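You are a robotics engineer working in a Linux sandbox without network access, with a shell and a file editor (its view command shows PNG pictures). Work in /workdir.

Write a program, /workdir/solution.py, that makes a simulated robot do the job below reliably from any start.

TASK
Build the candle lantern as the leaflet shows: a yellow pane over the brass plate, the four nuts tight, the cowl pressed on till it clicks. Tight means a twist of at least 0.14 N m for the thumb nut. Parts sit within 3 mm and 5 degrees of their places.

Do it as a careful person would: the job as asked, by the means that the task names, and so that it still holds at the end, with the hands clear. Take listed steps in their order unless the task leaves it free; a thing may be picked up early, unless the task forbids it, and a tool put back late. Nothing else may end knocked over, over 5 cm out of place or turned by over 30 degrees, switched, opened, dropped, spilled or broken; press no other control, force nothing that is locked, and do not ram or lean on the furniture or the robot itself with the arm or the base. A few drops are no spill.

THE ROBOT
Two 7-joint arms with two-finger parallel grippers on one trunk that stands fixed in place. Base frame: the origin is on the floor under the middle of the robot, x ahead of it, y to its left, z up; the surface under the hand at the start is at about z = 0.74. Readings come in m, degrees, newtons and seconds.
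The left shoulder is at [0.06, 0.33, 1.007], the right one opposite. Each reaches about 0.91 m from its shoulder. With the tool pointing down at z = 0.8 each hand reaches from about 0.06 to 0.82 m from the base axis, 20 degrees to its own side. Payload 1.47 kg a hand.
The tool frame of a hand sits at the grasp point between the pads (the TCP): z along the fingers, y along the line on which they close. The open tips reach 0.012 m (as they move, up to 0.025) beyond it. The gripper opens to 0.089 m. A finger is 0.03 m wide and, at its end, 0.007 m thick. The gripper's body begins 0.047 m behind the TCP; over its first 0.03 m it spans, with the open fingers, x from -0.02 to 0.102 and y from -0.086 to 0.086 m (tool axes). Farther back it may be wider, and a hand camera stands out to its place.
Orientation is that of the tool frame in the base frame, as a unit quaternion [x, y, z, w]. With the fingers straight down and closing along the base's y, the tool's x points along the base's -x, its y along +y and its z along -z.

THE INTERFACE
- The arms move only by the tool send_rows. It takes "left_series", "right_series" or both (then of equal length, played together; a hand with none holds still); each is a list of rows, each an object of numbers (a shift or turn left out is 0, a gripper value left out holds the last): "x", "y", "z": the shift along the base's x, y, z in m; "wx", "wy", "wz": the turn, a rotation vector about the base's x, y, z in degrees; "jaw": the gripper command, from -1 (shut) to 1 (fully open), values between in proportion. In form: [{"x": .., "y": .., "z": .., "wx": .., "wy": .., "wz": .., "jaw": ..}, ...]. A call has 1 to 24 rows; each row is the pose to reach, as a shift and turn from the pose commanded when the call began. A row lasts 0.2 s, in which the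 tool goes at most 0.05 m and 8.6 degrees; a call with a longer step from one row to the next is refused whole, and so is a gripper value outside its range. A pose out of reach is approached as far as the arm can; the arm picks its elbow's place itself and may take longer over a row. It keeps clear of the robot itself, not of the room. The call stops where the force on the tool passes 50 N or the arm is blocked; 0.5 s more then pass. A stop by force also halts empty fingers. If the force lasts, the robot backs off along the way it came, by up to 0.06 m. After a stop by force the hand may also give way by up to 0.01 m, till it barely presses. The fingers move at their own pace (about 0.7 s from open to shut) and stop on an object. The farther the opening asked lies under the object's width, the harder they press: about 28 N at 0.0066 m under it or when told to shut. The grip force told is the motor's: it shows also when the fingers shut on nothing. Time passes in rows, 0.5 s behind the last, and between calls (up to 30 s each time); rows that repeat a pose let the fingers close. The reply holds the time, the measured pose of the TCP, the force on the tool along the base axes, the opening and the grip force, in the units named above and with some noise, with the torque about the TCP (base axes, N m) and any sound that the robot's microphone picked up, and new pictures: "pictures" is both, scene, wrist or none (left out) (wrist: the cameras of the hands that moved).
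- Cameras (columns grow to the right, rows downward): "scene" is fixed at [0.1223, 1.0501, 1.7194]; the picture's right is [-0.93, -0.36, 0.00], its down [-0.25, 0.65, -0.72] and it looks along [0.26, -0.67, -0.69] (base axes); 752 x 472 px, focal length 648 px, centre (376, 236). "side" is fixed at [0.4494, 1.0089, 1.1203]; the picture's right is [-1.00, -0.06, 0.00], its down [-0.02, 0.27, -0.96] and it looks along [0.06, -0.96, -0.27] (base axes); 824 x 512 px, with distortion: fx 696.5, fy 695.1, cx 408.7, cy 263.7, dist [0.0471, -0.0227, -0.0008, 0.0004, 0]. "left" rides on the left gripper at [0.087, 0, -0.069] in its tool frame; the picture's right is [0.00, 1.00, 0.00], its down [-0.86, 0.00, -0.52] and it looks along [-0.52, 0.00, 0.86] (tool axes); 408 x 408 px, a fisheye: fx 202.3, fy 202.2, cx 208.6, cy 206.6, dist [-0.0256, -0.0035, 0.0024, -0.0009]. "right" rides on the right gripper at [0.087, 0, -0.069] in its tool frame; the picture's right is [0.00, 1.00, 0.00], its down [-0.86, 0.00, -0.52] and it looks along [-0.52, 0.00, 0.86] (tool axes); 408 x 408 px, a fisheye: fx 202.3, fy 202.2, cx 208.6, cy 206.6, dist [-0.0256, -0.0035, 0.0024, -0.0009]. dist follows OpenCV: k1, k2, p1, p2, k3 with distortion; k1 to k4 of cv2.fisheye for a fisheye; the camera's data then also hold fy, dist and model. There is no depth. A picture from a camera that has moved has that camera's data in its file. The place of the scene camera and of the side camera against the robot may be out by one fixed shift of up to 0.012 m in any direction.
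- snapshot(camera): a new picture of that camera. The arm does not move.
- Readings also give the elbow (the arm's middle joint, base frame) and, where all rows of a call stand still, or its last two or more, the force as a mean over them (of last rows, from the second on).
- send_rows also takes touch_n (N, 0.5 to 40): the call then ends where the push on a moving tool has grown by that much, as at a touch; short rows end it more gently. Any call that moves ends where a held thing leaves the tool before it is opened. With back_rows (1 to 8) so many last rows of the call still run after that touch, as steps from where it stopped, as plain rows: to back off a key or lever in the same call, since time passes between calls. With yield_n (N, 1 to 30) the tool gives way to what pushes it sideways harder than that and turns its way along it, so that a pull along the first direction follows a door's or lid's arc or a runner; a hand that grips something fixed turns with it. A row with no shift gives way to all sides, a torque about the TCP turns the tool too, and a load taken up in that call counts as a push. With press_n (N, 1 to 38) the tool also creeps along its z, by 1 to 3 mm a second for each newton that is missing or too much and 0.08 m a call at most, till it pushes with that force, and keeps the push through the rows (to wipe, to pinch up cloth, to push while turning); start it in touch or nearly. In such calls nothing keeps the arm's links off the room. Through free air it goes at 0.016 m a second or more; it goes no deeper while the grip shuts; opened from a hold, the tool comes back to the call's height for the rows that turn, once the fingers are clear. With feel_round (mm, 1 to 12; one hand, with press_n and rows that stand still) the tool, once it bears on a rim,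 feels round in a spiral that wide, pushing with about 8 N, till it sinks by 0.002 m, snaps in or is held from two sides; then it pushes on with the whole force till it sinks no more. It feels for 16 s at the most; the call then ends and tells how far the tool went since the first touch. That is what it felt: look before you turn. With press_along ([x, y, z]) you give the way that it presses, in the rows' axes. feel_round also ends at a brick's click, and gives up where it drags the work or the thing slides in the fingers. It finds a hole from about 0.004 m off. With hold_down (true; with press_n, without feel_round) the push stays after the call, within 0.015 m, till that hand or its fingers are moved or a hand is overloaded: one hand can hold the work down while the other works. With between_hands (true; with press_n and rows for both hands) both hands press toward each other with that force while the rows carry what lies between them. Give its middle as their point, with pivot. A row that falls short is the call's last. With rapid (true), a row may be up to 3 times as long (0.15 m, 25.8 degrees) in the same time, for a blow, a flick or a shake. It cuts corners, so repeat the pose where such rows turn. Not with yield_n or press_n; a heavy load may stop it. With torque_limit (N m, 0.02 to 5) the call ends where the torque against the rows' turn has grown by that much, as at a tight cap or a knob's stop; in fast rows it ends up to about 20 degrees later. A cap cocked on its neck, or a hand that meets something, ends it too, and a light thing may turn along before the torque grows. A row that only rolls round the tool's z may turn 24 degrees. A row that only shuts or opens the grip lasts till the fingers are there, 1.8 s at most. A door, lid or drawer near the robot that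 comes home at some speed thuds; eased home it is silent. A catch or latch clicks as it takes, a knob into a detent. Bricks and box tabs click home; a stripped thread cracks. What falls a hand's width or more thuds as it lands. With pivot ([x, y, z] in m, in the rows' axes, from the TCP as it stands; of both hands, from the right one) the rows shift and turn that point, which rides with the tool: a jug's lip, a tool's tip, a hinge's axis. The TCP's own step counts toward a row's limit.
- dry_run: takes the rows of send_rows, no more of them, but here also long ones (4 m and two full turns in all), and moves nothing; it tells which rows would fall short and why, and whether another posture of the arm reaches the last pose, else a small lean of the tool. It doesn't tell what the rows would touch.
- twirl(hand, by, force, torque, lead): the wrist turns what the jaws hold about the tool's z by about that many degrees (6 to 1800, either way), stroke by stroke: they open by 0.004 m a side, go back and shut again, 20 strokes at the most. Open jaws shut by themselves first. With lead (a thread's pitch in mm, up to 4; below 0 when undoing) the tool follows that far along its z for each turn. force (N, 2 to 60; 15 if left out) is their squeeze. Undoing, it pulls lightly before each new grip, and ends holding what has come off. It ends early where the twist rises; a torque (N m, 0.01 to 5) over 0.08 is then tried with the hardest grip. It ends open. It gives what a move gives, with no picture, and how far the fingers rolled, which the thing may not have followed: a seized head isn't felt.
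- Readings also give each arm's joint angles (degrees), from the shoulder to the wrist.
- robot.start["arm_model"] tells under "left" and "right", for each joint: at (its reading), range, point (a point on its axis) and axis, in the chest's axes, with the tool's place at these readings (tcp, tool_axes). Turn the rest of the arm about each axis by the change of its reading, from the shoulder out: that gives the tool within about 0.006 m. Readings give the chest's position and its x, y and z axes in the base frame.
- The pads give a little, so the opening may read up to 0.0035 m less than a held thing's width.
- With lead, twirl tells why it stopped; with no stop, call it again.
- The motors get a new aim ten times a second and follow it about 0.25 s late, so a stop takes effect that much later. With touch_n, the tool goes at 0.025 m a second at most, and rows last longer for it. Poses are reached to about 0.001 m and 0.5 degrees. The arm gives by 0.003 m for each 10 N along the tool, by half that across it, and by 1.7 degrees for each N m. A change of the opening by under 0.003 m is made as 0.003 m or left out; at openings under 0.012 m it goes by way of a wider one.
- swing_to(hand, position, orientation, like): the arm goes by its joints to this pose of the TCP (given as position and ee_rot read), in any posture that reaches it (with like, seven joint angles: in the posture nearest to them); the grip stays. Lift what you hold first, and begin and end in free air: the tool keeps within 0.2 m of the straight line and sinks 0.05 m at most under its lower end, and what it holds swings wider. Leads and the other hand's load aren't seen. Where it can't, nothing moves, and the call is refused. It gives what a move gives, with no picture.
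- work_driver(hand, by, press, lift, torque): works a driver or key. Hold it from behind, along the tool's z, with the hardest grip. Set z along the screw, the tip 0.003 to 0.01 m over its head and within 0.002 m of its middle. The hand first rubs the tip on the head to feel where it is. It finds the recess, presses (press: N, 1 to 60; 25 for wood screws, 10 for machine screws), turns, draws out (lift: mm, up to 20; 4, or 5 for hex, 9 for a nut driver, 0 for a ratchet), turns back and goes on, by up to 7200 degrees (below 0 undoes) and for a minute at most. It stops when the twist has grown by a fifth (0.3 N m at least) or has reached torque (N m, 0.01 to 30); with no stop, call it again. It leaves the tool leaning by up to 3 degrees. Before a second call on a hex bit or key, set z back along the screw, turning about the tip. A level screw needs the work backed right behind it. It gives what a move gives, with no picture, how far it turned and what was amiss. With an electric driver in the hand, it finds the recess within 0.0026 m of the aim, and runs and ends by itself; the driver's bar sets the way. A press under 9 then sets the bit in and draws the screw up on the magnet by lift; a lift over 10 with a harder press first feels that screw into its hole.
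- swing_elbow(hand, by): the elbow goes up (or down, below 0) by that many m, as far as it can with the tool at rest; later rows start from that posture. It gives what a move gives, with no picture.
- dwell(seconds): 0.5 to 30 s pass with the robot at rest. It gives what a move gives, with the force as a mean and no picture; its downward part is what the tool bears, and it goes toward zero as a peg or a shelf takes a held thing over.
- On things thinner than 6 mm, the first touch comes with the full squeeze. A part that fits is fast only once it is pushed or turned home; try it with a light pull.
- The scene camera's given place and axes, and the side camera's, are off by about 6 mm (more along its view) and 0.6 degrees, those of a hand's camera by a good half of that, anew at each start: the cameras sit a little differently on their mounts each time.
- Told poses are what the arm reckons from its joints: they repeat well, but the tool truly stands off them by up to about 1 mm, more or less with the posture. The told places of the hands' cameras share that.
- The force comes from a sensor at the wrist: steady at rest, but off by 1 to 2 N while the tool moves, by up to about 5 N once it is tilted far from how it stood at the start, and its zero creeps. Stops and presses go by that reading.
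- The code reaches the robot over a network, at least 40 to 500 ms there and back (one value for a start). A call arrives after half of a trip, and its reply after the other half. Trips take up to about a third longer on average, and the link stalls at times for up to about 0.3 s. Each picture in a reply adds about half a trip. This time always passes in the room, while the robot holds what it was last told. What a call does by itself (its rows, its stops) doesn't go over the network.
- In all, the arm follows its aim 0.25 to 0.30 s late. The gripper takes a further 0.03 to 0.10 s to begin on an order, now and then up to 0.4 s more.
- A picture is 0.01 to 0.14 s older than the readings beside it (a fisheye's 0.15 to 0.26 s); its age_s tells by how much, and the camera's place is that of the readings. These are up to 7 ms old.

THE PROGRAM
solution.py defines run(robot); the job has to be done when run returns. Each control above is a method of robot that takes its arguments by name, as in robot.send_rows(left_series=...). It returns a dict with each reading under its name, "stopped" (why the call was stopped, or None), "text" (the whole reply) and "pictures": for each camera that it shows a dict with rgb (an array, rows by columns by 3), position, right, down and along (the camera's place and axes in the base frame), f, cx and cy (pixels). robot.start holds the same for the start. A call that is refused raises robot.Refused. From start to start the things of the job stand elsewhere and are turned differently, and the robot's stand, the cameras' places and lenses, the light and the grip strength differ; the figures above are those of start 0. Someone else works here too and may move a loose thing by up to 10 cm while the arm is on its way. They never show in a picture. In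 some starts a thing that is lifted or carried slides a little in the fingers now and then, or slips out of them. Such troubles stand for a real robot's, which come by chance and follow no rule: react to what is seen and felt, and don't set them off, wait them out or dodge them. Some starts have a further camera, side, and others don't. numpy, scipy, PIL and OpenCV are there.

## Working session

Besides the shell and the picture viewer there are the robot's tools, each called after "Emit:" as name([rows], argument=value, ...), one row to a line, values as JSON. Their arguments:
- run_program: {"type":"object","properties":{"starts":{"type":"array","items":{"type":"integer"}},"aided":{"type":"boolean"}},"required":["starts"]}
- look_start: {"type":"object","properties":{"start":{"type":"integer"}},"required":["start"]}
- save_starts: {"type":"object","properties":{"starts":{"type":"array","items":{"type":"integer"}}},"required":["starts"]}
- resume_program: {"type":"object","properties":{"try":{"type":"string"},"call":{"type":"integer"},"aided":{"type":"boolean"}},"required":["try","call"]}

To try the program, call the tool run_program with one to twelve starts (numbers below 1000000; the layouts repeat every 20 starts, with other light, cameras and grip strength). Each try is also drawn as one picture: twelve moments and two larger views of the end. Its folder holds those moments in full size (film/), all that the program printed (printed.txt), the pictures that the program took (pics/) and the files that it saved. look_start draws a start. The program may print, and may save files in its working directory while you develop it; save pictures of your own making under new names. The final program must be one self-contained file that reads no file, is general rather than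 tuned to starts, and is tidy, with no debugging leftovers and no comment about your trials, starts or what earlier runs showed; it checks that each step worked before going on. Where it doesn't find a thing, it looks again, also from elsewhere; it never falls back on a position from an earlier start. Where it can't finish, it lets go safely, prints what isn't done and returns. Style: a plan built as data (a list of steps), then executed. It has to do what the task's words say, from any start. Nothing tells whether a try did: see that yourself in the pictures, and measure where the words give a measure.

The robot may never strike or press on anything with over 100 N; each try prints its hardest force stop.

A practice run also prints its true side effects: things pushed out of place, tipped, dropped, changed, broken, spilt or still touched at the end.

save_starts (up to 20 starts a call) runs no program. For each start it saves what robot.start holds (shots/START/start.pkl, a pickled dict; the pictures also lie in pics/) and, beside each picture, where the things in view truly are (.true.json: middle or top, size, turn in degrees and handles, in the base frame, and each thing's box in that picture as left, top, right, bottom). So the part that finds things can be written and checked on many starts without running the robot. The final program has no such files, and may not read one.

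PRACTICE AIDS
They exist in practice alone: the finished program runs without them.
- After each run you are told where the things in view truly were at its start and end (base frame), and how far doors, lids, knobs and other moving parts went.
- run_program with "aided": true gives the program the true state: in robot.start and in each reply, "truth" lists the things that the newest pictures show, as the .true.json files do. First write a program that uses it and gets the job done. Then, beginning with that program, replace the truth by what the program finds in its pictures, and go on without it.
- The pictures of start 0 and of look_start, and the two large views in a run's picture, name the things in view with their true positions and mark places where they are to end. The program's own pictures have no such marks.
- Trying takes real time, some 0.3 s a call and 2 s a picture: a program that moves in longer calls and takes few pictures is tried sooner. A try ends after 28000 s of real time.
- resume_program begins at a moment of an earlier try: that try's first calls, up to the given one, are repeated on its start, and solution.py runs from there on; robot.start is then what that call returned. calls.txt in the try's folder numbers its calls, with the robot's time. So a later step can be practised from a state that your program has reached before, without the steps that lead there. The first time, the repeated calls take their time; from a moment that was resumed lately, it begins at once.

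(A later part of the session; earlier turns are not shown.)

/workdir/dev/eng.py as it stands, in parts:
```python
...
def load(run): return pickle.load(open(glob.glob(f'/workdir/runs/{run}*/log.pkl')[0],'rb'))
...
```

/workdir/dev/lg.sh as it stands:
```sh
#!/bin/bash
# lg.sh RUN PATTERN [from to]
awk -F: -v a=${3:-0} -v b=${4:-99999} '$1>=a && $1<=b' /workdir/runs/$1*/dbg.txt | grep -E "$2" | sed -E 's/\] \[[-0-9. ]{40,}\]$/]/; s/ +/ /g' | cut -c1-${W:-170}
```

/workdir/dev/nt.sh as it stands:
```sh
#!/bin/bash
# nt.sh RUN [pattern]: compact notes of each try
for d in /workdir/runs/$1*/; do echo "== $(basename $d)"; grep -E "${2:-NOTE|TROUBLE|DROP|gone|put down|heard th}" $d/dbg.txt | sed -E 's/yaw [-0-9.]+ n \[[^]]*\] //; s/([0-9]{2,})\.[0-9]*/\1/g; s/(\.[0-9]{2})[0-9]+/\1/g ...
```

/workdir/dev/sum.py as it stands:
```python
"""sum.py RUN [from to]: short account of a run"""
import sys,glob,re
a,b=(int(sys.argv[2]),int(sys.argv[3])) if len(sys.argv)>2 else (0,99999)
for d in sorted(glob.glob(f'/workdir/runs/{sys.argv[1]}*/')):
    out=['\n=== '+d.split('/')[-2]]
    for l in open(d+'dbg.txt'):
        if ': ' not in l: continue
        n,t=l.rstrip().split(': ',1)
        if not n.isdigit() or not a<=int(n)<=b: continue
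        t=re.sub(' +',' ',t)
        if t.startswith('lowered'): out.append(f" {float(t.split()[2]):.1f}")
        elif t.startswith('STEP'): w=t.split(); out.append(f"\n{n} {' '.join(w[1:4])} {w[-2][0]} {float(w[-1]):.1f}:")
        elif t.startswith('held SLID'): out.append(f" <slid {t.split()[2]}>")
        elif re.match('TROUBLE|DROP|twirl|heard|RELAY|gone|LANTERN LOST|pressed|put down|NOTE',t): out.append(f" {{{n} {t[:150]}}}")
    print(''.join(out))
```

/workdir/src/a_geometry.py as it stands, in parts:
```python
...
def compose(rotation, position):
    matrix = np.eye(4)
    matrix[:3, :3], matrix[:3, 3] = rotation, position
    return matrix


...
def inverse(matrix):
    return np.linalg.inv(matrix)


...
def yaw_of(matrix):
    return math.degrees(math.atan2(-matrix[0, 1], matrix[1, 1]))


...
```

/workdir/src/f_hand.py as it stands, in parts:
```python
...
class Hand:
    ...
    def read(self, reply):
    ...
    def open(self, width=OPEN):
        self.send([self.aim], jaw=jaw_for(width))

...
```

```bash
cd /workdir; python dev/sum.py 024_start111 850 1300 | cut -c1-400; for s in 100 101 106; do W=90 dev/nt.sh 024_start$s 'retrieve|TROUBLE|DROP|gone|put down|drag |NOTE over|NOTE confirm|hunt|swung|SLID' | cut -c1-2600; done; grep -h pressed runs/024_*/dbg.txt | cut -c1-70
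```

```text
=== 024_start111 {857 put down, short 0.5286} {870 RELAY hood right 0.688 0 [ 0.51 -0.2 ]} {883 put down, short 0.6161} {896 TROUBLE Trouble no hand can bring the hood to its place} {896 RELAY hood right 0.6878 0 [ 0.51 -0.2 ]} {909 put down, short 0.5599} {925 RELAY hood right 0.6872 0 [ 0.51 -0.2 ]} {938 put down, short 0.4942} {951 RELAY hood right 0.6873 0 [ 0.51 -0.2 ]} {964 put down, short 0
1087 hood - - l 3.0: 0.6 0.6
1118 cowl - - l 1.3: 6.5 6.5 6.4 6.3 6.2 6.3 6.4 6.5 6.5 6.4 6.5 6.6 6.4 6.3 -0.4 -0.4 {1215 heard snap} {1215 pressed True [597. 215.7 915.6] [-7.5 1.5 20.3] ['heard: snap']}
== 024_start100
622: put down, short -0.16|644: DROP nut 0 0.68 0.04 0.79|644: TROUBLE Lost the nut slipped out of the fingers|654: hunt nut 685 44 740 0.88/138 tilt 0 0.78 0.95|663: hunt nut 685 44 740 0.83/278 tilt 0 0.75 0.93|
== 024_start101
43: put down, short 1.11|86: TROUBLE Lost the candle is not where it was|97: hunt candle 710 -410 739 0.96/303 tilt 0 0.95 1.03|107: hunt candle 710 -410 739 0.89/521 tilt 0 0.89 1|253: held SLID 5 0.71 0.7 4.45 Y 0.57 0.7 79 0.95/128|256: held SLID 5 0.17 0.69 4.76 Y 0.03 0.69 79 0.95/130|297: held SLID 12 -0.03 0.63 11 Y -0.17 0.63 86 0.88/124|418: held SLID 3 0.43 0.56 1.67 T 0.16 0.56 75 0.64/137|465: held SLID 3 -0.68 0.75 3.82 frame -1.3 47 29 0.97/429|785: DROP nut 0 0.62 -0.08 0.93|785: TROUBLE Lost the nut slipped out of the fingers|796: hunt nut 503 -226 754 0.88/97 tilt 180 0.8 0.66|806: hunt nut 503 -226 754 0.94/215 tilt 180 0.87 0.67|806: retrieve nut 503 -226 754 0.94/215 3.37 right odd 0 0|824: over nut -0.04 -2. 0.2 0.1 False|834: put down, short -0.04|983: put down, short 0.13|
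== 024_start106
64: TROUBLE Lost the candle is not where it was|79: hunt candle 609 -310 739 0.97/298 tilt 0 0.96 1|89: hunt candle 609 -310 739 0.97/513 tilt 0 0.96 1|241: held SLID 5 0.42 0.46 4.19 Y 0.46 0.46 78 0.82/132|244: held SLID 5 0.28 0.45 4.02 Y 0.31 0.45 78 0.78/134|348: DROP frame 0 0.6 0.01 0.92|348: TROUBLE Lost the frame slipped out of the fingers|386: hunt frame 576 151 936 0.08/440 tilt 86 0 7.71|431: hunt frame 583 63 864 0.93/882 tilt 0 0.81 0.46|441: hunt frame 583 63 864 0.72/1788 tilt 0 0.63 0.68|441: retrieve frame 583 63 864 0.72/1788 0.48 right 180 0|459: put down, short 0.47|602: TROUBLE Lost the nut is not where it was|614: hunt nut 408 -301 740 0.85/192 tilt 0 0.76 0.9|626: hunt nut 408 -301 740 0.90/288 tilt 0 0.81 0.77|735: DROP nut 0 0.41 -0.3 0.79|735: TROUBLE Lost the nut slipped out of the fingers|748: hunt nut 409 -298 740 0.89/192 tilt 0 0.8 0.92|760: hunt nut 409 -298 740 0.93/288 tilt 0 0.85 0.78|879: put down, short -0.28|1004: DROP hood 0 0.49 -0.33 0.93|1004: TROUBLE Lost the hood slipped out of the fingers|1013: hunt hood 492 -334 740 0.88/736 tilt 0 0.88 1.22|1023: hunt hood 492 -334 740 0.89/1497 tilt 0 0.89 1.19|
797: pressed True [512.5 210.4 915.1] [-5.2  1.8 18.8] ['heard: snap']
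1087: pressed False [600.4  85.7 917.7] [-5.9 -3.6 18.6] []
1105: pressed True [601.7  84.2 937. ] [-6.2  2.7 21.5] ['heard: snap'
836: pressed True [461.4 166.8 915.8] [-4.3 -4.3 18.9] ['heard: snap']
828: pressed True [602.4  28.  917.4] [-4.9 -4.8 17.6] ['heard: snap']
907: pressed True [614.2  84.7 916.3] [-5.1  1.7 17. ] ['heard: snap']
790: pressed True [483.3 108.4 916.5] [-6.8 -5.9 21. ] ['heard: snap']
1067: pressed True [592.2  52.2 916.3] [-6.2 -4.3 20.5] ['heard: snap'
882: pressed True [531.8 121.1 915.9] [-5.2 -4.9 18.3] ['heard: snap']
785: pressed True [458.3  21.8 914.8] [-2.9 -2.3 19. ] ['heard: snap']
863: pressed True [564.8 219.7 915.4] [-6.   0.6 20.8] ['heard: snap']
901: pressed True [626.6 186.7 916. ] [-5.8  0.5 18.5] ['heard: snap']
1215: pressed True [597.  215.7 915.6] [-7.5  1.5 20.3] ['heard: snap'
```

View /workdir/runs/024_start111/film.png

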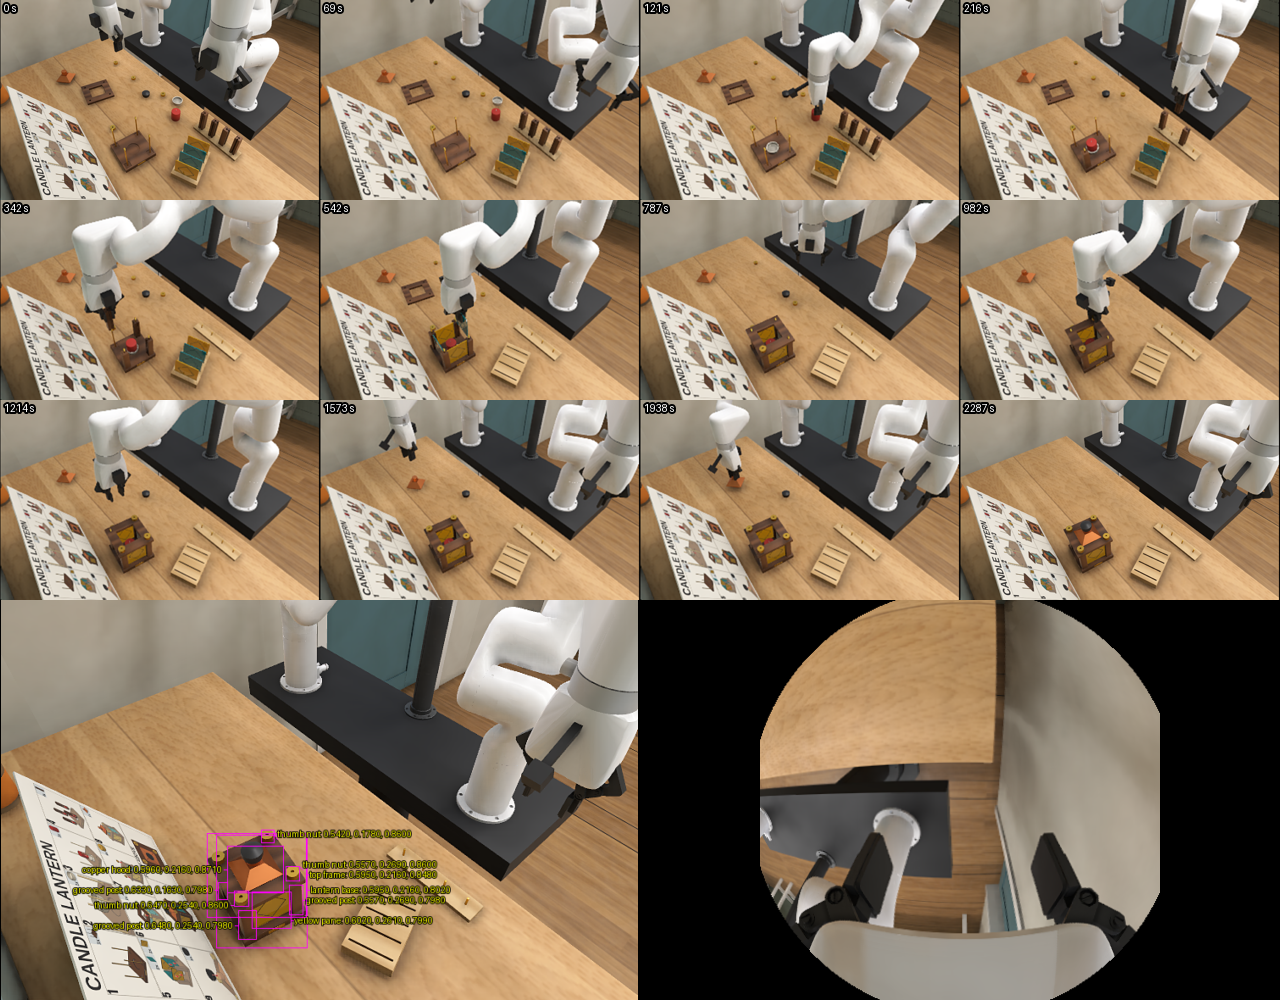

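```bash
cd /workdir; for d in runs/024_*; do python dev/sum.py $(basename $d) | grep -E "cowl - -" | cut -c1-110; done; dev/lg.sh 024_start111 'held|error|lowered|felt|lantern|confirm|sight' 1100 1225 | cut -c1-190
```

```text
779 cowl - - l 2.8: 0.1 {797 heard snap} {797 pressed True [512.5 210.4 915.1] [-5.2 1.8 18.8] ['heard: snap']
995 cowl - - r 4.3: 6.6 6.6 6.3 6.2 6.3 6.2 5.8 6.3 6.5 6.3 6.3 6.4 6.5 -0.3 {1087 pressed False [600.4 85.7 9
818 cowl - - r 1.3: -0.3 {836 heard snap} {836 pressed True [461.4 166.8 915.8] [-4.3 -4.3 18.9] ['heard: snap
762 cowl - - r 3.2: 6.2 6.3 6.5 6.5 6.5 6.5 6.5 -0.3 {828 heard snap} {828 pressed True [602.4 28. 917.4] [-4.
849 cowl - - l 3.4: 6.7 6.8 6.7 6.7 7.0 6.8 0.1 {907 heard snap} {907 pressed True [614.2 84.7 916.3] [-5.1 1.
736 cowl - - r 1.2: 6.2 6.0 6.2 5.9 6.3 6.2 6.3 -0.7 {790 heard snap} {790 pressed True [483.3 108.4 916.5] [-
1047 cowl - - r 1.8: -0.4 {1067 heard snap} {1067 pressed True [592.2 52.2 916.3] [-6.2 -4.3 20.5] ['heard: sn
830 cowl - - r 1.7: 6.6 6.6 6.3 6.5 6.5 6.5 6.6 -0.2 {882 heard snap} {882 pressed True [531.8 121.1 915.9] [-
714 cowl - - l 1.3: {722 TROUBLE Lost the cowl is not where it was} {733 NOTE hunt [cowl [ 355.55 -243.94 739.
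743 cowl - - r 1.3: 6.0 6.1 6.0 -0.7 {785 heard snap} {785 pressed True [458.3 21.8 914.8] [-2.9 -2.3 19. ] ['
840 cowl - - l 3.4: 0.2 {863 heard snap} {863 pressed True [564.8 219.7 915.4] [-6. 0.6 20.8] ['heard: snap']}
880 cowl - - l 3.0: 0.1 {901 heard snap} {901 pressed True [626.6 186.7 916. ] [-5.8 0.5 18.5] ['heard: snap']
1118 cowl - - l 1.3: 6.5 6.5 6.4 6.3 6.2 6.3 6.4 6.5 6.5 6.4 6.5 6.6 6.4 6.3 -0.4 -0.4 {1215 heard snap} {1215
1104: held 0 [-0.14 0.32 0.24] [hood [ 0.25 0.32 58.55] yaw 165.09 n [ 0.07 -0.03] sup 0.85/195]
1104: lantern [base [594.73 215.3 739.94] yaw -9.04 n [-0.01 -0.01] sup 0.45/82] 0.73
1104: error [ 0.23 -0.65 -51.1 ] [ 0.08 -0.19 -0.17]
1107: held 0 [-0.2 0.36 -0.16] [hood [ 0.19 0.36 58.15] yaw 164.88 n [ 0.03 -0.01] sup 0.93/255]
1107: lantern [base [594.67 215.23 739.94] yaw -9.05 n [-0.02 -0.07] sup 0.43/179] 0.72
1107: error [ -0.08 -0.06 -12.45] [ 0.17 -0.18 -0.35]
1114: lowered, short 0.6458 [ 0.2 -0.1 0.6] [-0.04 0.04 0.01] True
1114: lowered, short 0.6458 [ 0.2 -0.1 0.6] [-0.04 0.04 0.01] True
1118: lantern [base [594.66 216.04 739.85] yaw -9.02 n [ 0.06 -0.08] sup 0.73/241] 0.7
1118: confirm [hood [595.37 216.12 846.09] yaw -9.31 n [ 0.06 -0.08] sup 0.69/372] 0.78 [ 0.56 0.32 -0.26 0. 0. -0.3 ]
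1120: sight [cowl [367.3 16.46 739.33] yaw -0.50 n [ 0. -0.] sup 1.00/47] 0.83 [ 0.39 -0.21 -0.01]
1123: sight [cowl [366.88 16.56 739.56] yaw -0.50 n [ 0. -0.01] sup 1.00/137] 0.82 [-0.42 0.1 0.23]
1130: held 0 [-0.44 0.16 0.16] [cowl [-0.51 0.16 29.8 ] yaw 135.00 n [0.13 0.01] sup 1.00/64]
1130: lantern [base [594.64 215.15 739.96] yaw -9.21 n [ 0.05 -0.03] sup 0.41/82] 0.72
1130: error [ 0.78 -0.42 -38.13] [-0.1 0.05 -0.46]
1133: held 0 [-0.26 0.27 0.05] [cowl [-0.34 0.27 29.69] yaw 135.00 n [0.14 0.01] sup 0.92/64]
1133: lantern [base [594.74 215.33 739.95] yaw -9.17 n [ 0.01 -0.06] sup 0.40/172] 0.71
1133: error [ -0.03 0.74 -14.61] [-0.04 -0.03 -0.16]
1135: lowered, short 6.511 [-0.6 0.4 0.4] [-0.07 -0.05 0.02] True
1140: lowered, short 6.511 [-0.1 0.2 0.3] [-0.03 0.01 0.01] True
1144: lowered, short 6.411 [-0.1 0.5 0.2] [-0.1 0.01 0.01] True
1149: lowered, short 6.311 [-0.2 0.4 0.1] [-0.09 -0.03 0.01] True
1154: lowered, short 6.211 [0.3 0.6 0.3] [-0.11 0.02 0.01] True
1157: lowered, short 6.311 [0.1 0.1 0.6] [-0.05 0.01 0.01] True
1164: lowered, short 6.411 [0. 0.3 0.7] [-0.09 -0.03 0.02] True
1166: held 0 [-0.32 0.26 0.09] [cowl [-0.39 0.26 29.72] yaw 135.00 n [0.14 0.01] sup 0.98/65]
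1166: lantern [base [594.91 215.61 739.91] yaw -9.06 n [ 0.01 -0.07] sup 0.40/91] 0.73
1166: error [ -0.78 -0.43 -14.07] [-0.03 0.01 0.03]
1171: lowered, short 6.47 [-0.4 0.3 0.5] [-0.08 -0.03 0.01] True
1175: lowered, short 6.47 [-0.2 0.2 0.4] [-0.04 0. 0.01] True
1179: lowered, short 6.37 [-0.5 0.4 0.4] [-0.08 -0.06 0.01] True
1182: lowered, short 6.47 [-0.3 0.3 0.5] [-0.08 -0.06 0.01] True
1191: lowered, short 6.57 [-0.2 0.3 0.7] [-0.06 -0.04 0.01] True
1194: lowered, short 6.37 [0.2 0.1 0.3] [-0.05 0.01 0.01] True
1205: lowered, short 6.27 [0. 0.4 0.6] [-0.09 -0.03 0.01] True
1207: held 0 [-0.31 0.23 0.02] [cowl [-0.38 0.23 29.66] yaw 135.00 n [0.15 0.01] sup 0.98/64]
1207: lantern [base [594.97 215.64 739.92] yaw -9.08 n [ 0.01 -0.07] sup 0.37/91] 0.72
1207: error [ -1.05 -0.05 -13.78] [-0.02 -0. 0.08]
1214: lowered, short -0.4207 [-0.1 0.1 0.7] [-0.05 0. 0.01] True
1214: lowered, short -0.4207 [-0.1 0.1 0.7] [-0.05 0. 0.01] True
1223: lantern [base [595.33 215.97 739.75] yaw -9.13 n [ 0.16 -0.07] sup 0.41/76] 0.73
1223: confirm [cowl [596.64 215.72 887.25] yaw 50.87 n [ 0.16 -0.07] sup 0.86/76] 0.83 [ 0.52 -0.74 0. 0. 0. 0. ]
```

```bash
cd /workdir; cat > dev/t42.py <<'EOF'
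"""hop offsets at which parts of a kind went in"""
exec(open('/workdir/dev/eng.py').read())
import re
kind=sys.argv[1]
for d in sorted(sum((glob.glob(f'/workdir/runs/{r}*/') for r in sys.argv[2:]),[])):
    L=None; lines=open(d+'dbg.txt').read().split('\n'); cur=None; groups=[]
    for l in lines:
        m=re.match(r'(\d+): (.*)',l)
        if not m: continue
        n,t=int(m[1]),m[2]
        if t.startswith('STEP'): cur=None
        if t.startswith('STEP '+kind): cur=dict(h=t.split()[-2],ev=[]); groups.append(cur)
        elif cur is not None and t.startswith('lowered, short'): cur['ev'].append((n,float(t.split()[2])))
        elif cur is not None and t.startswith('felt'): cur['ev'].append((n,'felt'))
        elif cur is not None and t.startswith('held'): cur['held']=re.search(r'\[(.*?)\]',t)[1]
    for g in groups:
        if not g['ev']: continue
        L=L or pickle.load(open(d+'log.pkl','rb')); h=g['h']
        T=[compose(Rotation.from_quat(L[n][2][h+'_ee_rot']).as_matrix(),L[n][2][h+'_position']) for n,_ in g['ev']]
        o=[(inverse(T[0])@t)[:2,3]*1000 for t in T]
        print(d[-13:-1],h[0],f"yaw{yaw_of(T[0]):.0f}",'held',np.array(g['held'].split(),float).round(1),'n',len(o),'felt' if any(e[1]=='felt' for e in g['ev']) else '','last',o[-1].round(1),g['ev'][-1][1] if g['ev'][-1][1]=='felt' else round(g['ev'][-1][1],1), (o[0]*0+np.array([x for x in o[1:]]).round(1)).tolist() if len(o)>1 and '-v' in sys.argv else '')
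EOF
python dev/t42.py cowl 018 020 023 024; grep -h felt runs/023_start87/dbg.txt | tail -4 | cut -c1-400
```

```text
/018_start53 r yaw-145 held [-0.5  0.8  0.4] n 7  last [ 1.3 -0.2] -0.4 
/018_start55 l yaw174 held [-0.3  0.2 -0.3] n 1  last [0. 0.] -0.2 
/018_start56 r yaw-155 held [ 0.2  0.5 -0.6] n 8  last [-0.3 -0.3] 0.2 
/018_start57 l yaw172 held [-0.3  0.5 -0.3] n 14  last [0.8 0.6] 0.1 
/018_start59 r yaw-117 held [-0.5  0.4  0.2] n 1  last [0. 0.] -0.6 
/018_start61 l yaw145 held [-0.1  0.2 -0.2] n 1  last [-0.  0.] 0.3 
/018_start63 r yaw-137 held [-0.2  0.4 -0.3] n 1  last [-0.  0.] -0.2 
/023_start80 l yaw172 held [0.1 0.3 0. ] n 7  last [ 1.4 -0.1] 0.1 
/023_start84 l yaw153 held [-0.   0.6 -0.5] n 7  last [ 0.9 -0.4] 0.2 
/023_start86 r yaw-145 held [-0.3  0.5 -0.2] n 1  last [0. 0.] -0.3 
/023_start87 l yaw174 held [ 0.3 -0.1 -3.1] n 26 felt last [0.8 2.8] 8.9 
/023_start87 l yaw159 held [-0.4  0.6 -0.6] n 17 felt last [ 1.2 -1.7] -0.6 
024_start100 l yaw173 held [-0.   0.1  0.1] n 1  last [0. 0.] 0.1 
024_start101 r yaw-156 held [-0.6  0.7 -0.4] n 14  last [ 1.2 -0. ] -0.3 
024_start102 r yaw-132 held [-0.4  0.4 -0. ] n 1  last [-0. -0.] -0.3 
024_start103 r yaw-152 held [-0.3  0.5  0.1] n 8  last [0.2 0.2] -0.3 
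024_start104 l yaw154 held [0.  0.4 0.1] n 7  last [ 1.4 -0.4] 0.1 
024_start105 r yaw-131 held [-0.5  0.5  0. ] n 8  last [-0.4 -0.3] -0.7 
024_start106 r yaw-151 held [-0.5  0.5 -0.5] n 1  last [ 0. -0.] -0.4 
024_start107 r yaw-139 held [-0.2  0.6  0.1] n 8  last [-0.1 -0.3] -0.2 
024_start108 r yaw-130 held [-0.5  0.5  0.4] n 4  last [-0.2 -0.9] -0.7 
024_start109 l yaw162 held [ 0.1  0.2 -0.5] n 1  last [0. 0.] 0.2 
024_start110 l yaw160 held [-0.2  0.5 -0.4] n 1  last [-0. -0.] 0.1 
024_start111 l yaw-175 held [-0.3  0.2  0. ] n 16  last [0.9 0.3] -0.4 
1196: felt ['the left tool went since the first touch: [-0.0007, -0.0036, -0.0001]']
1209: felt ['the left tool went since the first touch: [-0.0003, -0.0032, -0.0001]']
1218: felt ['the left tool went since the first touch: [0.0006, -0.003, -0.0003]']
1412: felt ['the left tool went since the first touch: [0.0009, 0.0023, -0.0072]', 'stopped in row 2 (left hand): it sank and bears again, or is held from two sides; the commanded pose is now the measured one']
```

```bash
cd /workdir; for k in dish candle post yellow teal frame nut hood; do echo "== $k: $(python dev/t42.py $k 020 023 024 > /tmp/o.txt; wc -l < /tmp/o.txt) total"; if [ $k = post -o $k = hood ]; then grep -E "felt|n [3-9] |n [0-9][0-9]" /tmp/o.txt; else grep -v ' n 1 ' /tmp/o.txt; fi | cut -c2-100 | sed 's/_start/ /'; done
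```

```text
== dish: 27 total
== candle: 27 total
== post: 93 total
020 62 l yaw171 held [-0.3  0.6 -0.8] n 3 felt last [0.7 0.6] -0.1 
020 62 l yaw170 held [-0.1  0.7 -0.6] n 3 felt last [-2.4  1.2] felt 
020 62 l yaw80 held [-0.4  0.6 -0.5] n 4 felt last [-1.4 -0.1] felt 
020 62 l yaw-99 held [-0.4  0.8 -0.5] n 3 felt last [ 0.  -0.5] felt 
020 66 l yaw-161 held [0.2 0.1 0.7] n 3 felt last [-1.8  0.3] 0.4 
020 66 l yaw-160 held [-0.1  0.1 -1.3] n 5 felt last [-1.6 -0.7] felt 
020 66 l yaw110 held [-0.4  0.1 -0.9] n 3 felt last [-0.9  2.7] felt 
020 68 r yaw-170 held [-0.2 -0.2 -0.5] n 3 felt last [-1.9 -0.3] felt 
020 68 r yaw-170 held [ 0.2 -0.2 -0.8] n 3 felt last [ 0.5 -0.4] felt 
020 68 r yaw-170 held [ 0.  -0.1 -0.5] n 4 felt last [-0.9  0.4] felt 
023 78 l yaw163 held [-0.4  0.3 -0.7] n 4 felt last [-3.1  0.3] felt 
023 78 l yaw73 held [-0.1  0.3 -0.6] n 4 felt last [-2.9 -1. ] felt 
023 79 l yaw-178 held [-0.2  0.4 -0.5] n 3 felt last [ 0.1 -0.1] -0.4 
023 79 l yaw92 held [ 0.2  0.4 -0.2] n 3 felt last [-3.3  1.8] felt 
023 79 l yaw91 held [-0.1  0.5  0.5] n 3 felt last [-0.2  2.7] felt 
023 80 l yaw101 held [-0.1  0.2 -0.5] n 4 felt last [-3.7  1.1] felt 
023 80 r yaw-80 held [ 0.1  0.4 -0.7] n 3 felt last [-2.9 -1.9] felt 
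023 80 l yaw100 held [ 0.1  0.3 -0.6] n 3 felt last [-1.  -0.1] felt 
023 81 l yaw-154 held [0.5 0.4 0.3] n 3 felt last [-1.4 -0.9] felt 
023 82 l yaw171 held [-0.2  0.2 -0.8] n 4 felt last [ 0.1 -1. ] felt 
023 82 l yaw171 held [-0.8  0.3 -0.4] n 4 felt last [-2.2 -0.8] felt 
023 82 l yaw170 held [-0.5  0.3 -0.9] n 4 felt last [-0.9 -0.3] felt 
023 83 r yaw-149 held [-0.4  0.1 -0.4] n 3 felt last [ 0.7 -0.3] -0.5 
023 83 r yaw-149 held [-0.   0.2 -0.2] n 4 felt last [-2.   3.2] felt 
023 83 l yaw31 held [-0.2  0.5 -0.5] n 3 felt last [-0.3 -1.1] felt 
023 84 l yaw143 held [-0.1  0.7 -0.8] n 3 felt last [-0.3  1.9] felt 
023 84 l yaw143 held [-0.3  0.4 -0.3] n 3 felt last [-2.4  0.9] felt 
023 86 l yaw-160 held [-0.1  0.2 -0.4] n 3 felt last [ 0.8 -0.4] 0.2 
023 86 r yaw-160 held [ 0.3  0.3 -0.7] n 3 felt last [-2.4  2.6] felt 
023 86 l yaw111 held [-0.4  0.4 -0.4] n 3 felt last [-0.3  0.3] -0.1 
023 86 l yaw-159 held [-0.3  0.4 -0.6] n 5 felt last [-1.8 -1.9] felt 
023 87 r yaw178 held [-0.9  0.1 11.4] n 4 felt last [-1.3  1.5] felt 
023 87 l yaw88 held [-0.2  0.7 -0.2] n 3 felt last [1.1 2.8] felt 
023 87 l yaw87 held [-0.1  0.6 -0.6] n 3 felt last [-0.2 -0.6] -0.3 
24 100 l yaw101 held [-0.7  0.1 -0.3] n 5 felt last [-4.  -1.2] felt 
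24 100 l yaw100 held [0.4 0.  0.8] n 4 felt last [-1.3 -1.4] felt 
24 101 l yaw116 held [-0.1  0.6 -0.6] n 4 felt last [0.8 1.7] felt 
24 101 l yaw117 held [-0.4  0.8 -0.5] n 4 felt last [2.  1.4] felt 
24 101 l yaw-153 held [-0.4  0.8 -0.5] n 3 felt last [-2.2 -1.7] -0.5 
24 101 l yaw118 held [ 0.2  0.6 -0.8] n 3 felt last [ 0.6 -0.1] -0.5 
24 102 l yaw170 held [-0.1  0.4 -0.7] n 3 felt last [-1.9  1.5] felt 
24 102 l yaw-101 held [-0.5  0.5 -0.6] n 4 felt last [-0.   0.5] felt 
24 103 r yaw-149 held [ 0.   0.4 -0.7] n 3 felt last [-0.9  0.4] felt 
24 103 r yaw-148 held [-0.1  0.4 -0.6] n 3 felt last [0.6 0.5] felt 
24 104 l yaw143 held [-0.1  0.4 -0.7] n 3 felt last [-1.3 -0.2] felt 
24 104 l yaw143 held [-0.2  0.3 -0.5] n 4 felt last [ 0.1 -0.7] felt 
24 104 l yaw143 held [-0.3  0.5 -0.6] n 3 felt last [-1.2  1.7] felt 
24 105 r yaw-100 held [-0.3  0.6 -0.6] n 3 felt last [-1.4 -0.2] felt 
24 105 r yaw170 held [-0.6  0.5 -0.5] n 3 felt last [0.8 0.2] -0.4 
24 105 l yaw170 held [-0.4  0.6 -0.8] n 3 felt last [0.8 0.3] felt 
24 106 l yaw-160 held [-0.3  0.6 -0.4] n 3 felt last [0.7 0.5] 0.1 
24 106 l yaw-161 held [ 0.2  0.2 -1. ] n 5 felt last [ 1.6 -1.6] felt 
24 106 l yaw108 held [-0.8  0.5 -0.9] n 3 felt last [-1.   1.7] felt 
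24 106 l yaw108 held [-0.4  0.6 -0.6] n 4 felt last [0.3 1.4] felt 
24 107 l yaw88 held [-0.4  0.4 -0.4] n 3 felt last [0.4 0.4] -0.5 
24 107 l yaw88 held [-0.2  0.3 -0.6] n 4 felt last [-1.3 -0.2] felt 
24 108 r yaw-170 held [-0.1  0.4 -0.2] n 3 felt last [-1.1  0.1] felt 
24 108 r yaw-170 held [ 1.   0.3 -0.6] n 3 felt last [ 0.1 -1.5] felt 
24 108 r yaw-171 held [-0.3  0.3 -0.4] n 4 felt last [-3.3  2. ] felt 
24 108 r yaw-171 held [-0.5  0.4 -0.5] n 3 felt last [-2.4  1.8] felt 
24 109 l yaw-178 held [-0.2  0.  -0.8] n 3 felt last [-2.4  0.5] felt 
24 109 l yaw92 held [-0.4  0.3 -0.5] n 4 felt last [0.1 1.1] felt 
24 110 l yaw-163 held [-0.5  0.3 -1. ] n 15 felt last [-1.1  0.1] -0.4 
24 110 l yaw102 held [-0.4  0.4 -0.8] n 3 felt last [-0.4  3. ] felt 
24 111 l yaw173 held [-0.2  0.  -0.6] n 4 felt last [ 0.8 -2.4] felt 
24 111 l yaw82 held [-0.1  0.2 -0.7] n 3 felt last [-1.5 -2.2] felt 
== yellow: 43 total
020 62 l yaw81 held [-0.1  0.5  3.2] n 36  last [-1.  -1.1] 90.0 
020 62 r yaw-99 held [ 0.1  0.4 29.6] n 6  last [-0.5 -0.1] -30.0 
020 68 l yaw-170 held [-0.2  0.4 -0.8] n 3  last [ 0.5 -0.2] 0.4 
023 81 l yaw116 held [-0.   0.7 -0.7] n 2  last [-0.7  0.3] -0.2 
023 82 r yaw-99 held [-0.1  0.3  0. ] n 8  last [-0.2 -1.2] 0.2 
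023 83 l yaw119 held [-0.4  0.7 -1.1] n 2  last [-0.4  1.2] 0.6 
023 84 l yaw143 held [ 0.2  0.7 -0.2] n 2  last [0.2 1.4] -0.6 
023 86 l yaw-159 held [ 0.   0.3 -0.5] n 5  last [-0.3 -0.9] 0.4 
023 87 l yaw87 held [ 0.1  0.8 -1. ] n 2  last [-0.3  0.7] 0.8 
24 100 l yaw101 held [ 0.2 -0.  -0.2] n 2  last [0.1 1.4] 0.5 
24 101 l yaw118 held [-0.   0.6 11.3] n 14  last [-2.  -0.8] 0.9 
24 102 l yaw80 held [-0.2  0.6 -0.5] n 2  last [-0.1  1. ] 0.8 
24 102 l yaw79 held [ 0.2  0.6 -0.7] n 2  last [-0.1  1.3] 0.3 
24 105 l yaw81 held [-0.2  0.6 -1.1] n 2  last [0.2 1.3] 0.2 
24 111 l yaw173 held [-0.1  0.5 -0.6] n 2  last [-0.3  1.2] 0.2 
== teal: 39 total
023 82 l yaw170 held [-0.2  0.3 -0.7] n 3  last [-0.2 -1.3] -0.1 
24 101 l yaw-153 held [ 0.1  0.6 -0.3] n 5  last [ 0.2 -0.1] 0.2 
24 101 l yaw-153 held [0.4 0.6 1.7] n 3  last [-1.3 -1.3] 4.5 
24 102 l yaw170 held [-0.2  0.8 -0.7] n 2  last [-0.3  0.4] -0.4 
24 102 l yaw170 held [-0.   0.9 -0.4] n 9  last [-0.5  0.5] 0.0 
24 106 l yaw108 held [0.4 0.5 0.6] n 2  last [0.1 0.6] 0.9 
24 107 l yaw177 held [-0.2  0.6 -0.9] n 2  last [0. 1.] 0.1 
24 110 l yaw101 held [-0.1  0.4 -0.5] n 2  last [-0.2  0.6] 0.9 
24 111 l yaw84 held [ 0.1  0.2 -0.7] n 2  last [0.1 1.6] -0.6 
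== frame: 18 total
== nut: 68 total
023 80 l yaw175 held [-0.4  0.3 -0.4] n 2  last [-1.2 -0.1] -0.8 
023 80 l yaw174 held [-0.2  0.2 -0.2] n 2  last [-0.9  0.2] -0.7 
023 81 l yaw161 held [-0.4  0.4 -0.5] n 2  last [-0.8  0.5] -0.6 
023 82 l yaw154 held [-0.4  0.4 -0.2] n 2  last [-1.1  0.3] -1.6 
023 84 l yaw159 held [-0.2  0.6 -0.5] n 2  last [-0.8 -0.9] -0.7 
023 84 l yaw155 held [-0.1  0.6 -0.3] n 2  last [-2.  -0.3] -1.1 
023 84 l yaw169 held [-0.4  0.5 -0.6] n 2  last [-0.3 -0. ] -0.5 
023 84 r yaw-146 held [-0.4  0.5 -0.2] n 2  last [-1.7  0.4] -0.2 
023 86 r yaw-144 held [-0.5  0.4 -0.3] n 2  last [-0.6  0.2] -0.9 
023 87 l yaw176 held [-0.3  0.7 -0.7] n 2  last [-0.8 -0.4] -0.6 
24 100 l yaw175 held [-0.5 -0.1 -0.5] n 2  last [-1.8 -0.3] -0.8 
24 100 l yaw175 held [-0.3  0.  -0.3] n 2  last [-1.4  0.1] -0.6 
24 100 l yaw174 held [-0.2 -0.  -0.3] n 2  last [-1.8 -0.4] -1.1 
24 101 r yaw-137 held [-0.4  0.5 -0.2] n 2  last [-0.5  0.1] -0.9 
24 101 l yaw163 held [-0.5  0.7 -0.6] n 2  last [-1.2  0.3] -0.6 
24 101 r yaw-154 held [-0.5  0.6 -0.3] n 2  last [-1.7  0.6] -0.3 
24 101 l yaw159 held [-0.6  0.8 -0.5] n 2  last [-1.8 -0.7] -0.8 
24 102 l yaw170 held [-0.4  0.4 -0.3] n 2  last [-1.3 -0.5] -1.4 
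24 103 l yaw151 held [-0.3  0.6 -0.6] n 2  last [0. 0.] -0.7 
24 104 l yaw156 held [-0.4  0.5 -0.5] n 2  last [-1.6 -0.2] -0.5 
24 104 l yaw170 held [-0.4  0.4 -0.4] n 2  last [-0.8  0.4] -0.5 
24 105 r yaw-129 held [-0.6  0.4 -0.5] n 2  last [-1.   0.2] -0.1 
24 105 r yaw-145 held [-0.4  0.6 -0.2] n 2  last [-2.1  0.3] -0.4 
24 106 l yaw167 held [-0.3  0.5 -0.2] n 2  last [-1.1 -0.2] -0.6 
24 106 r yaw-149 held [-0.4  0.6 -0.1] n 2  last [-1.9  0.7] -0.9 
24 106 r yaw-134 held [-0.5  0.5 -0.5] n 2  last [-0.7 -0.1] -0.8 
24 106 r yaw-149 held [-0.3  0.5 -0.2] n 2  last [-1.4 -0. ] 1.1 
24 107 r yaw-123 held [-0.5  0.5 -0.1] n 2  last [-1.1 -0.1] -0.4 
24 107 l yaw148 held [-0.5  0.4 -0.4] n 2  last [-1.  -0.5] -0.3 
24 108 r yaw-129 held [-0.5  0.4 -0.3] n 2  last [-0.2 -0.3] -0.5 
24 109 l yaw-178 held [-0.   0.3 -0.5] n 2  last [-1.1 -0.5] -0.5 
24 109 l yaw164 held [-0.2  0.3 -0.4] n 2  last [-1.5  0.1] -1.1 
24 109 l yaw180 held [-0.3  0.2 -0.6] n 17 felt last [-1.6 -2.9] -1.6 
24 109 l yaw178 held [ 0.   0.2 -0.3] n 2  last [-0.6  0.4] -1.1 
24 110 l yaw162 held [-0.1  0.4 -0.3] n 2  last [-1.3 -0.1] -0.9 
24 110 l yaw160 held [-0.5  0.5 -0.4] n 2  last [-1.  -0.2] -1.0 
24 110 l yaw159 held [-0.2  0.4 -0.1] n 2  last [-1.9  0.3] -0.4 
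24 110 l yaw175 held [ 0.   0.4 -0.4] n 2  last [-1.4  0.4] -0.7 
24 111 l yaw172 held [-0.4  0.2 -0.2] n 2  last [-0.5  0.4] -1.6 
== hood: 16 total
```

```bash
cd /workdir; python dev/sum.py 024_start109 | grep nut | cut -c1-260; python dev/sum.py 024_start110 | grep post | cut -c1-200; python dev/sum.py 024_start101 | grep pane | cut -c1-200; grep -h "NOTE nut" runs/024*/dbg.txt | awk '{print $5}' | sort -n | tr '\n' ' '; grep -h "drawn" runs/024*/dbg.txt | awk '{n=NF; s=""; for(i=n-4;i<=n;i++){split($i,a,"/"); s=s" "a[1]}; printf "%s%s |", (NF-2), s}'
```

```text
336 nut - - l 3.0: 4.9 -0.5 {427 NOTE nut True 2069 [-1.36 1.92 -2.33]}
427 nut - - l 3.1: 4.4 -1.1 {522 NOTE nut True 2146 [ 1.92 -0. -0.39]}
522 nut - - l 3.6: 4.2 4.0 4.3 4.2 4.3 4.2 4.1 4.2 4.4 4.3 4.5 4.4 4.4 4.5 4.1 -1.6 {687 NOTE nut True 2170 [ 0.58 2.07 -0.49]}
687 nut - - l 6.8: 4.2 -1.1 {784 NOTE nut True 2039 [ 1.27 0.42 -0.46]}
133 post - - l 1.6: 0.1 0.1
156 post - - l 1.8: 2.6 2.6 2.8 2.6 2.7 2.6 2.3 2.3 2.4 2.5 2.2 2.0 {219 LANTERN LOST [ [621.91 192.3 740.17] yaw 14.43 n [0.04 0.13] sup 0.44/577]} 108.9 -0.4
244 post - - l 1.4: -0.1 -0.1
268 post - - l 2.0: 3.3 3.3
239 yellow pane - l 3.9: <slid 5> <slid 5> 90.4 93.2 93.3 93.4 91.0 93.2 93.0 <slid 12> 83.8 84.3 86.7 83.7 86.4 85.6 0.9
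326 yellow pane - l 4.8: 0.4
355 teal pane - l 3.7: 87.6 87.0 85.6 87.2 0.2
403 teal pane - l 1.7: <slid 3> 88.0 88.4 4.5
2010 2021 2022 2024 2024 2026 2027 2028 2031 2034 2035 2036 2036 2038 2039 2040 2040 2041 2042 2042 2048 2048 2048 2054 2062 2068 2069 2071 2076 2078 2080 2103 2109 2118 2123 2146 2146 2148 2149 2149 2152 2160 2163 2167 2170 2170 2174 2182 8 15 14 16 16 20 |11 13 16 19 18 18 |8 13 13 17 17 17 |9 13 15 17 18 18 |5 16 14 18 18 19 |10 13 13 17 19 22 |8 14 14 15 19 21 |7 15 15 19 21 22 |9 14 17 19 19 20 |12 15 15 17 19 19 |7 14 14 17 17 26 |8 14 15 16 19 21 |10 11 16 17 18 24 |11 13 17 15 20 21 |8 15 16 18 18 22 |7 12 17 17 19 19 |11 15 17 18 21 18 |11 13 14 20 19 26 |9 13 16 18 22 21 |8 15 15 18 21 21 |10 16 20 18 20 20 |10 13 17 17 18 19 |9 14 16 16 24 22 |8 13 16 18 19 20 |9 14 17 13 18 17 |8 13 18 16 19 20 |9 13 15 20 27 21 |8 13 14 21 16 22 |9 13 15 19 13 19 |11 12 13 18 16 20 |8 14 14 18 18 25 |8 13 18 19 20 15 |8 10 15 18 21 16 |11 13 15 20 18 20 |9 15 13 17 18 24 |9 15 14 19 18 23 |9 14 13 17 16 18 |12 14 17 18 20 23 |6 10 19 14 15 19 |9 14 14 16 16 21 |9 16 15 15 22 20 |12 18 14 25 20 19 |8 11 18 16 18 18 |7 14 15 16 18 19 |10 15 15 18 17 19 |10 12 16 22 4 18 |9 12 16 21 18 22 |8 13 15 17 19 17 |
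```

```bash
cd /workdir; dev/lg.sh 024_start109 'held|error|felt|lantern|confirm' 515 625 | cut -c1-150; dev/lg.sh 024_start110 'held|error|felt|lantern|LANTERN|confirm|lowered|grooves' 156 245 | cut -c1-170 | sed 's/the left tool went since the first touch//; s/stopped in row 2 (left hand)//'
```

```text
522: lantern [base [558.6 221.12 739.99] yaw -0.64 n [0. 0.] sup 0.90/119] 0.83
522: confirm [nut [512.5 174.84 853.4 ] yaw 59.35 n [ 0.01 -0. ] sup 0.87/68] 0.73 [-0.48 -0.75 0.41 0.01 0. -0.01]
537: held -2 [-0.15 0.26 -0.66] [nut [-0.3 0.26 27.95] yaw 60.00 n [0.03 0.01] sup 0.95/41]
537: lantern [base [558.1 219.13 740.47] yaw -0.47 n [-0.15 0.01] sup 0.77/30] 0.8
537: error [ 0.34 -1.88 -42.96] [ 0. -0.12 0.55]
540: held -2 [-0.25 0.24 -0.6 ] [nut [-0.39 0.24 28.01] yaw 60.00 n [0.02 0.01] sup 0.71/45]
540: lantern [base [558.75 219.12 740.85] yaw -0.38 n [0.01 0.06] sup 0.94/50] 0.87
540: error [ 0.67 0.15 -16.36] [0. 0.1 0.11]
573: held -2 [-0.24 0.32 -0.6 ] [nut [-0.39 0.32 28.02] yaw 60.00 n [0.01 0.01] sup 0.70/44]
573: lantern [base [559.05 219.33 740.41] yaw -0.43 n [0.07 0.03] sup 0.81/26] 0.86
573: error [ -1.11 0.11 -15.08] [0. 0.11 0.06]
616: held -2 [-0.26 0.24 -0.58] [nut [-0.4 0.24 28.04] yaw 60.00 n [0.01 0.01] sup 0.73/45]
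616: lantern [base [558.94 219.27 740.49] yaw -0.44 n [0.05 0.04] sup 0.96/24] 0.88
616: error [ -1.2 -0.29 -14.56] [-0.03 0.1 0.04]
620: felt ['the left tool went since the first touch: [-0.0019, 0.0026, -0.0055]', 'stopped in row 2 (left hand): it sank and bears again, or is held 
625: lantern [base [558.69 220.72 740.49] yaw -1.77 n [ 0.05 -0.06] sup 0.73/110] 0.86
625: confirm [nut [513.72 268.12 858.36] yaw 118.22 n [ 0.05 -0.06] sup 0.67/67] 0.75 [ 0.36 0.4 -0.21 -0. 0. -0.01]
156: lantern [base [625.61 195.78 740.56] yaw 17.11 n [-0.04 -0.06] sup 0.84/437] 0.83
156: confirm [post [656.02 253.21 753.3 ] yaw -162.79 n [-0.06 -0.1 ] sup 0.89/19] 0.94 [ 0.02 0.05 -0.34 -0.03 0.03 0.1 ]
161: grooves [ 7.52 3.21 -1.97 2.34]
168: held -2 [ 0.1 0.16 -0.95] [post [ 0.51 0.16 76.09] yaw -90.12 n [-0.48 0.19] sup 0.97/121]
168: lantern [base [624.43 195.92 740.31] yaw 17.18 n [ 0.08 -0.09] sup 0.84/543] 0.81
168: error [ -1.25 0.67 -139.57] [-0.3 0.32 0.09]
171: held -2 [ 0.1 0.27 -0.92] [post [ 0.52 0.27 76.12] yaw -90.10 n [-0.47 0.15] sup 0.94/114]
171: lantern [base [625.17 195.81 740.79] yaw 17.05 n [-0.04 -0.04] sup 0.83/1111] 0.81
171: error [ 0.97 0.26 -115.2 ] [-0.34 0.07 -0.01]
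175: lowered, short 2.601 [-0.2 -0.5 -0.4] [ 0.06 -0.06 0. ] True
175: lowered, short 2.601 [-0.2 -0.5 -0.4] [ 0.06 -0.06 0. ] True
176: felt [': [-0.0003, -0.0005, -0.0001]']
179: lowered, pocket 2.801
182: lowered, pocket 2.601
183: felt [': [0.0005, 0.0, -0.0001]']
186: lowered, pocket 2.701
187: felt [': [-0.0005, -0.0001, -0.0001]']
190: lowered, pocket 2.601
191: felt [': [0.0002, -0.0001, -0.0001]']
197: lowered, short 2.301 [ 0.2 -0.1 -0.5] [ 0.01 0.02 -0.01] True
197: lowered, short 2.301 [ 0.2 -0.1 -0.5] [ 0.01 0.02 -0.01] True
198: felt [': [-0.0003, -0.0005, -0.0001]']
202: lowered, pocket 2.401
205: lowered, pocket 2.501
206: felt [': [-0.0003, -0.0002, -0.0001]']
210: lowered, pocket 2.201
211: felt [': [-0.0001, -0.0002, -0.0001]']
215: lowered, pocket 2.001
216: felt [': [-0.0011, -0.0002, 0.0]']
219: held -2 [-0.62 0.29 -0.93] [post [-0.21 0.29 76.11] yaw -90.09 n [-0.39 0.15] sup 0.96/113]
219: LANTERN LOST [ [621.91 192.3 740.17] yaw 14.43 n [0.04 0.13] sup 0.44/577]
229: lantern [base [620.06 190.94 740.17] yaw 11.89 n [-0.01 0. ] sup 0.74/1609] 0.74
231: held -2 [-0.65 0.19 -0.89] [post [-0.23 0.19 76.16] yaw -90.16 n [-0.38 0.21] sup 0.91/120]
231: lantern [base [621.18 191.2 740.34] yaw 12.18 n [ 0.01 -0.07] sup 0.80/547] 0.83
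231: error [ 1.17 -0.57 -138.44] [-0.23 0.14 -0.02]
234: held -2 [-0.54 0.34 -0.96] [post [-0.13 0.34 76.09] yaw -90.07 n [-0.38 0.11] sup 0.97/112]
234: lantern [base [621.3 190.98 740.58] yaw 12.05 n [-0.06 -0.06] sup 0.81/1097] 0.81
234: error [ 0.53 -0.53 -115.86] [-0.18 0.09 -0.14]
238: lowered, short 108.9 [-0.2 -0.1 -1.2] [ 0.01 -0.02 -0.01] True
239: felt []
240: lowered, short -0.4441 [ 0.5 -0.4 -0.7] [0.03 0.03 0. ] True
244: lantern [base [621.79 191.52 740.57] yaw 11.68 n [-0.06 -0.09] sup 0.87/534] 0.87
244: confirm [post [567.23 227.25 753.24] yaw -78.11 n [-0.19 -0.08] sup 0.98/66] 0.84 [-0.05 -0.18 -0.33 0.13 -0.04 0.21]
```

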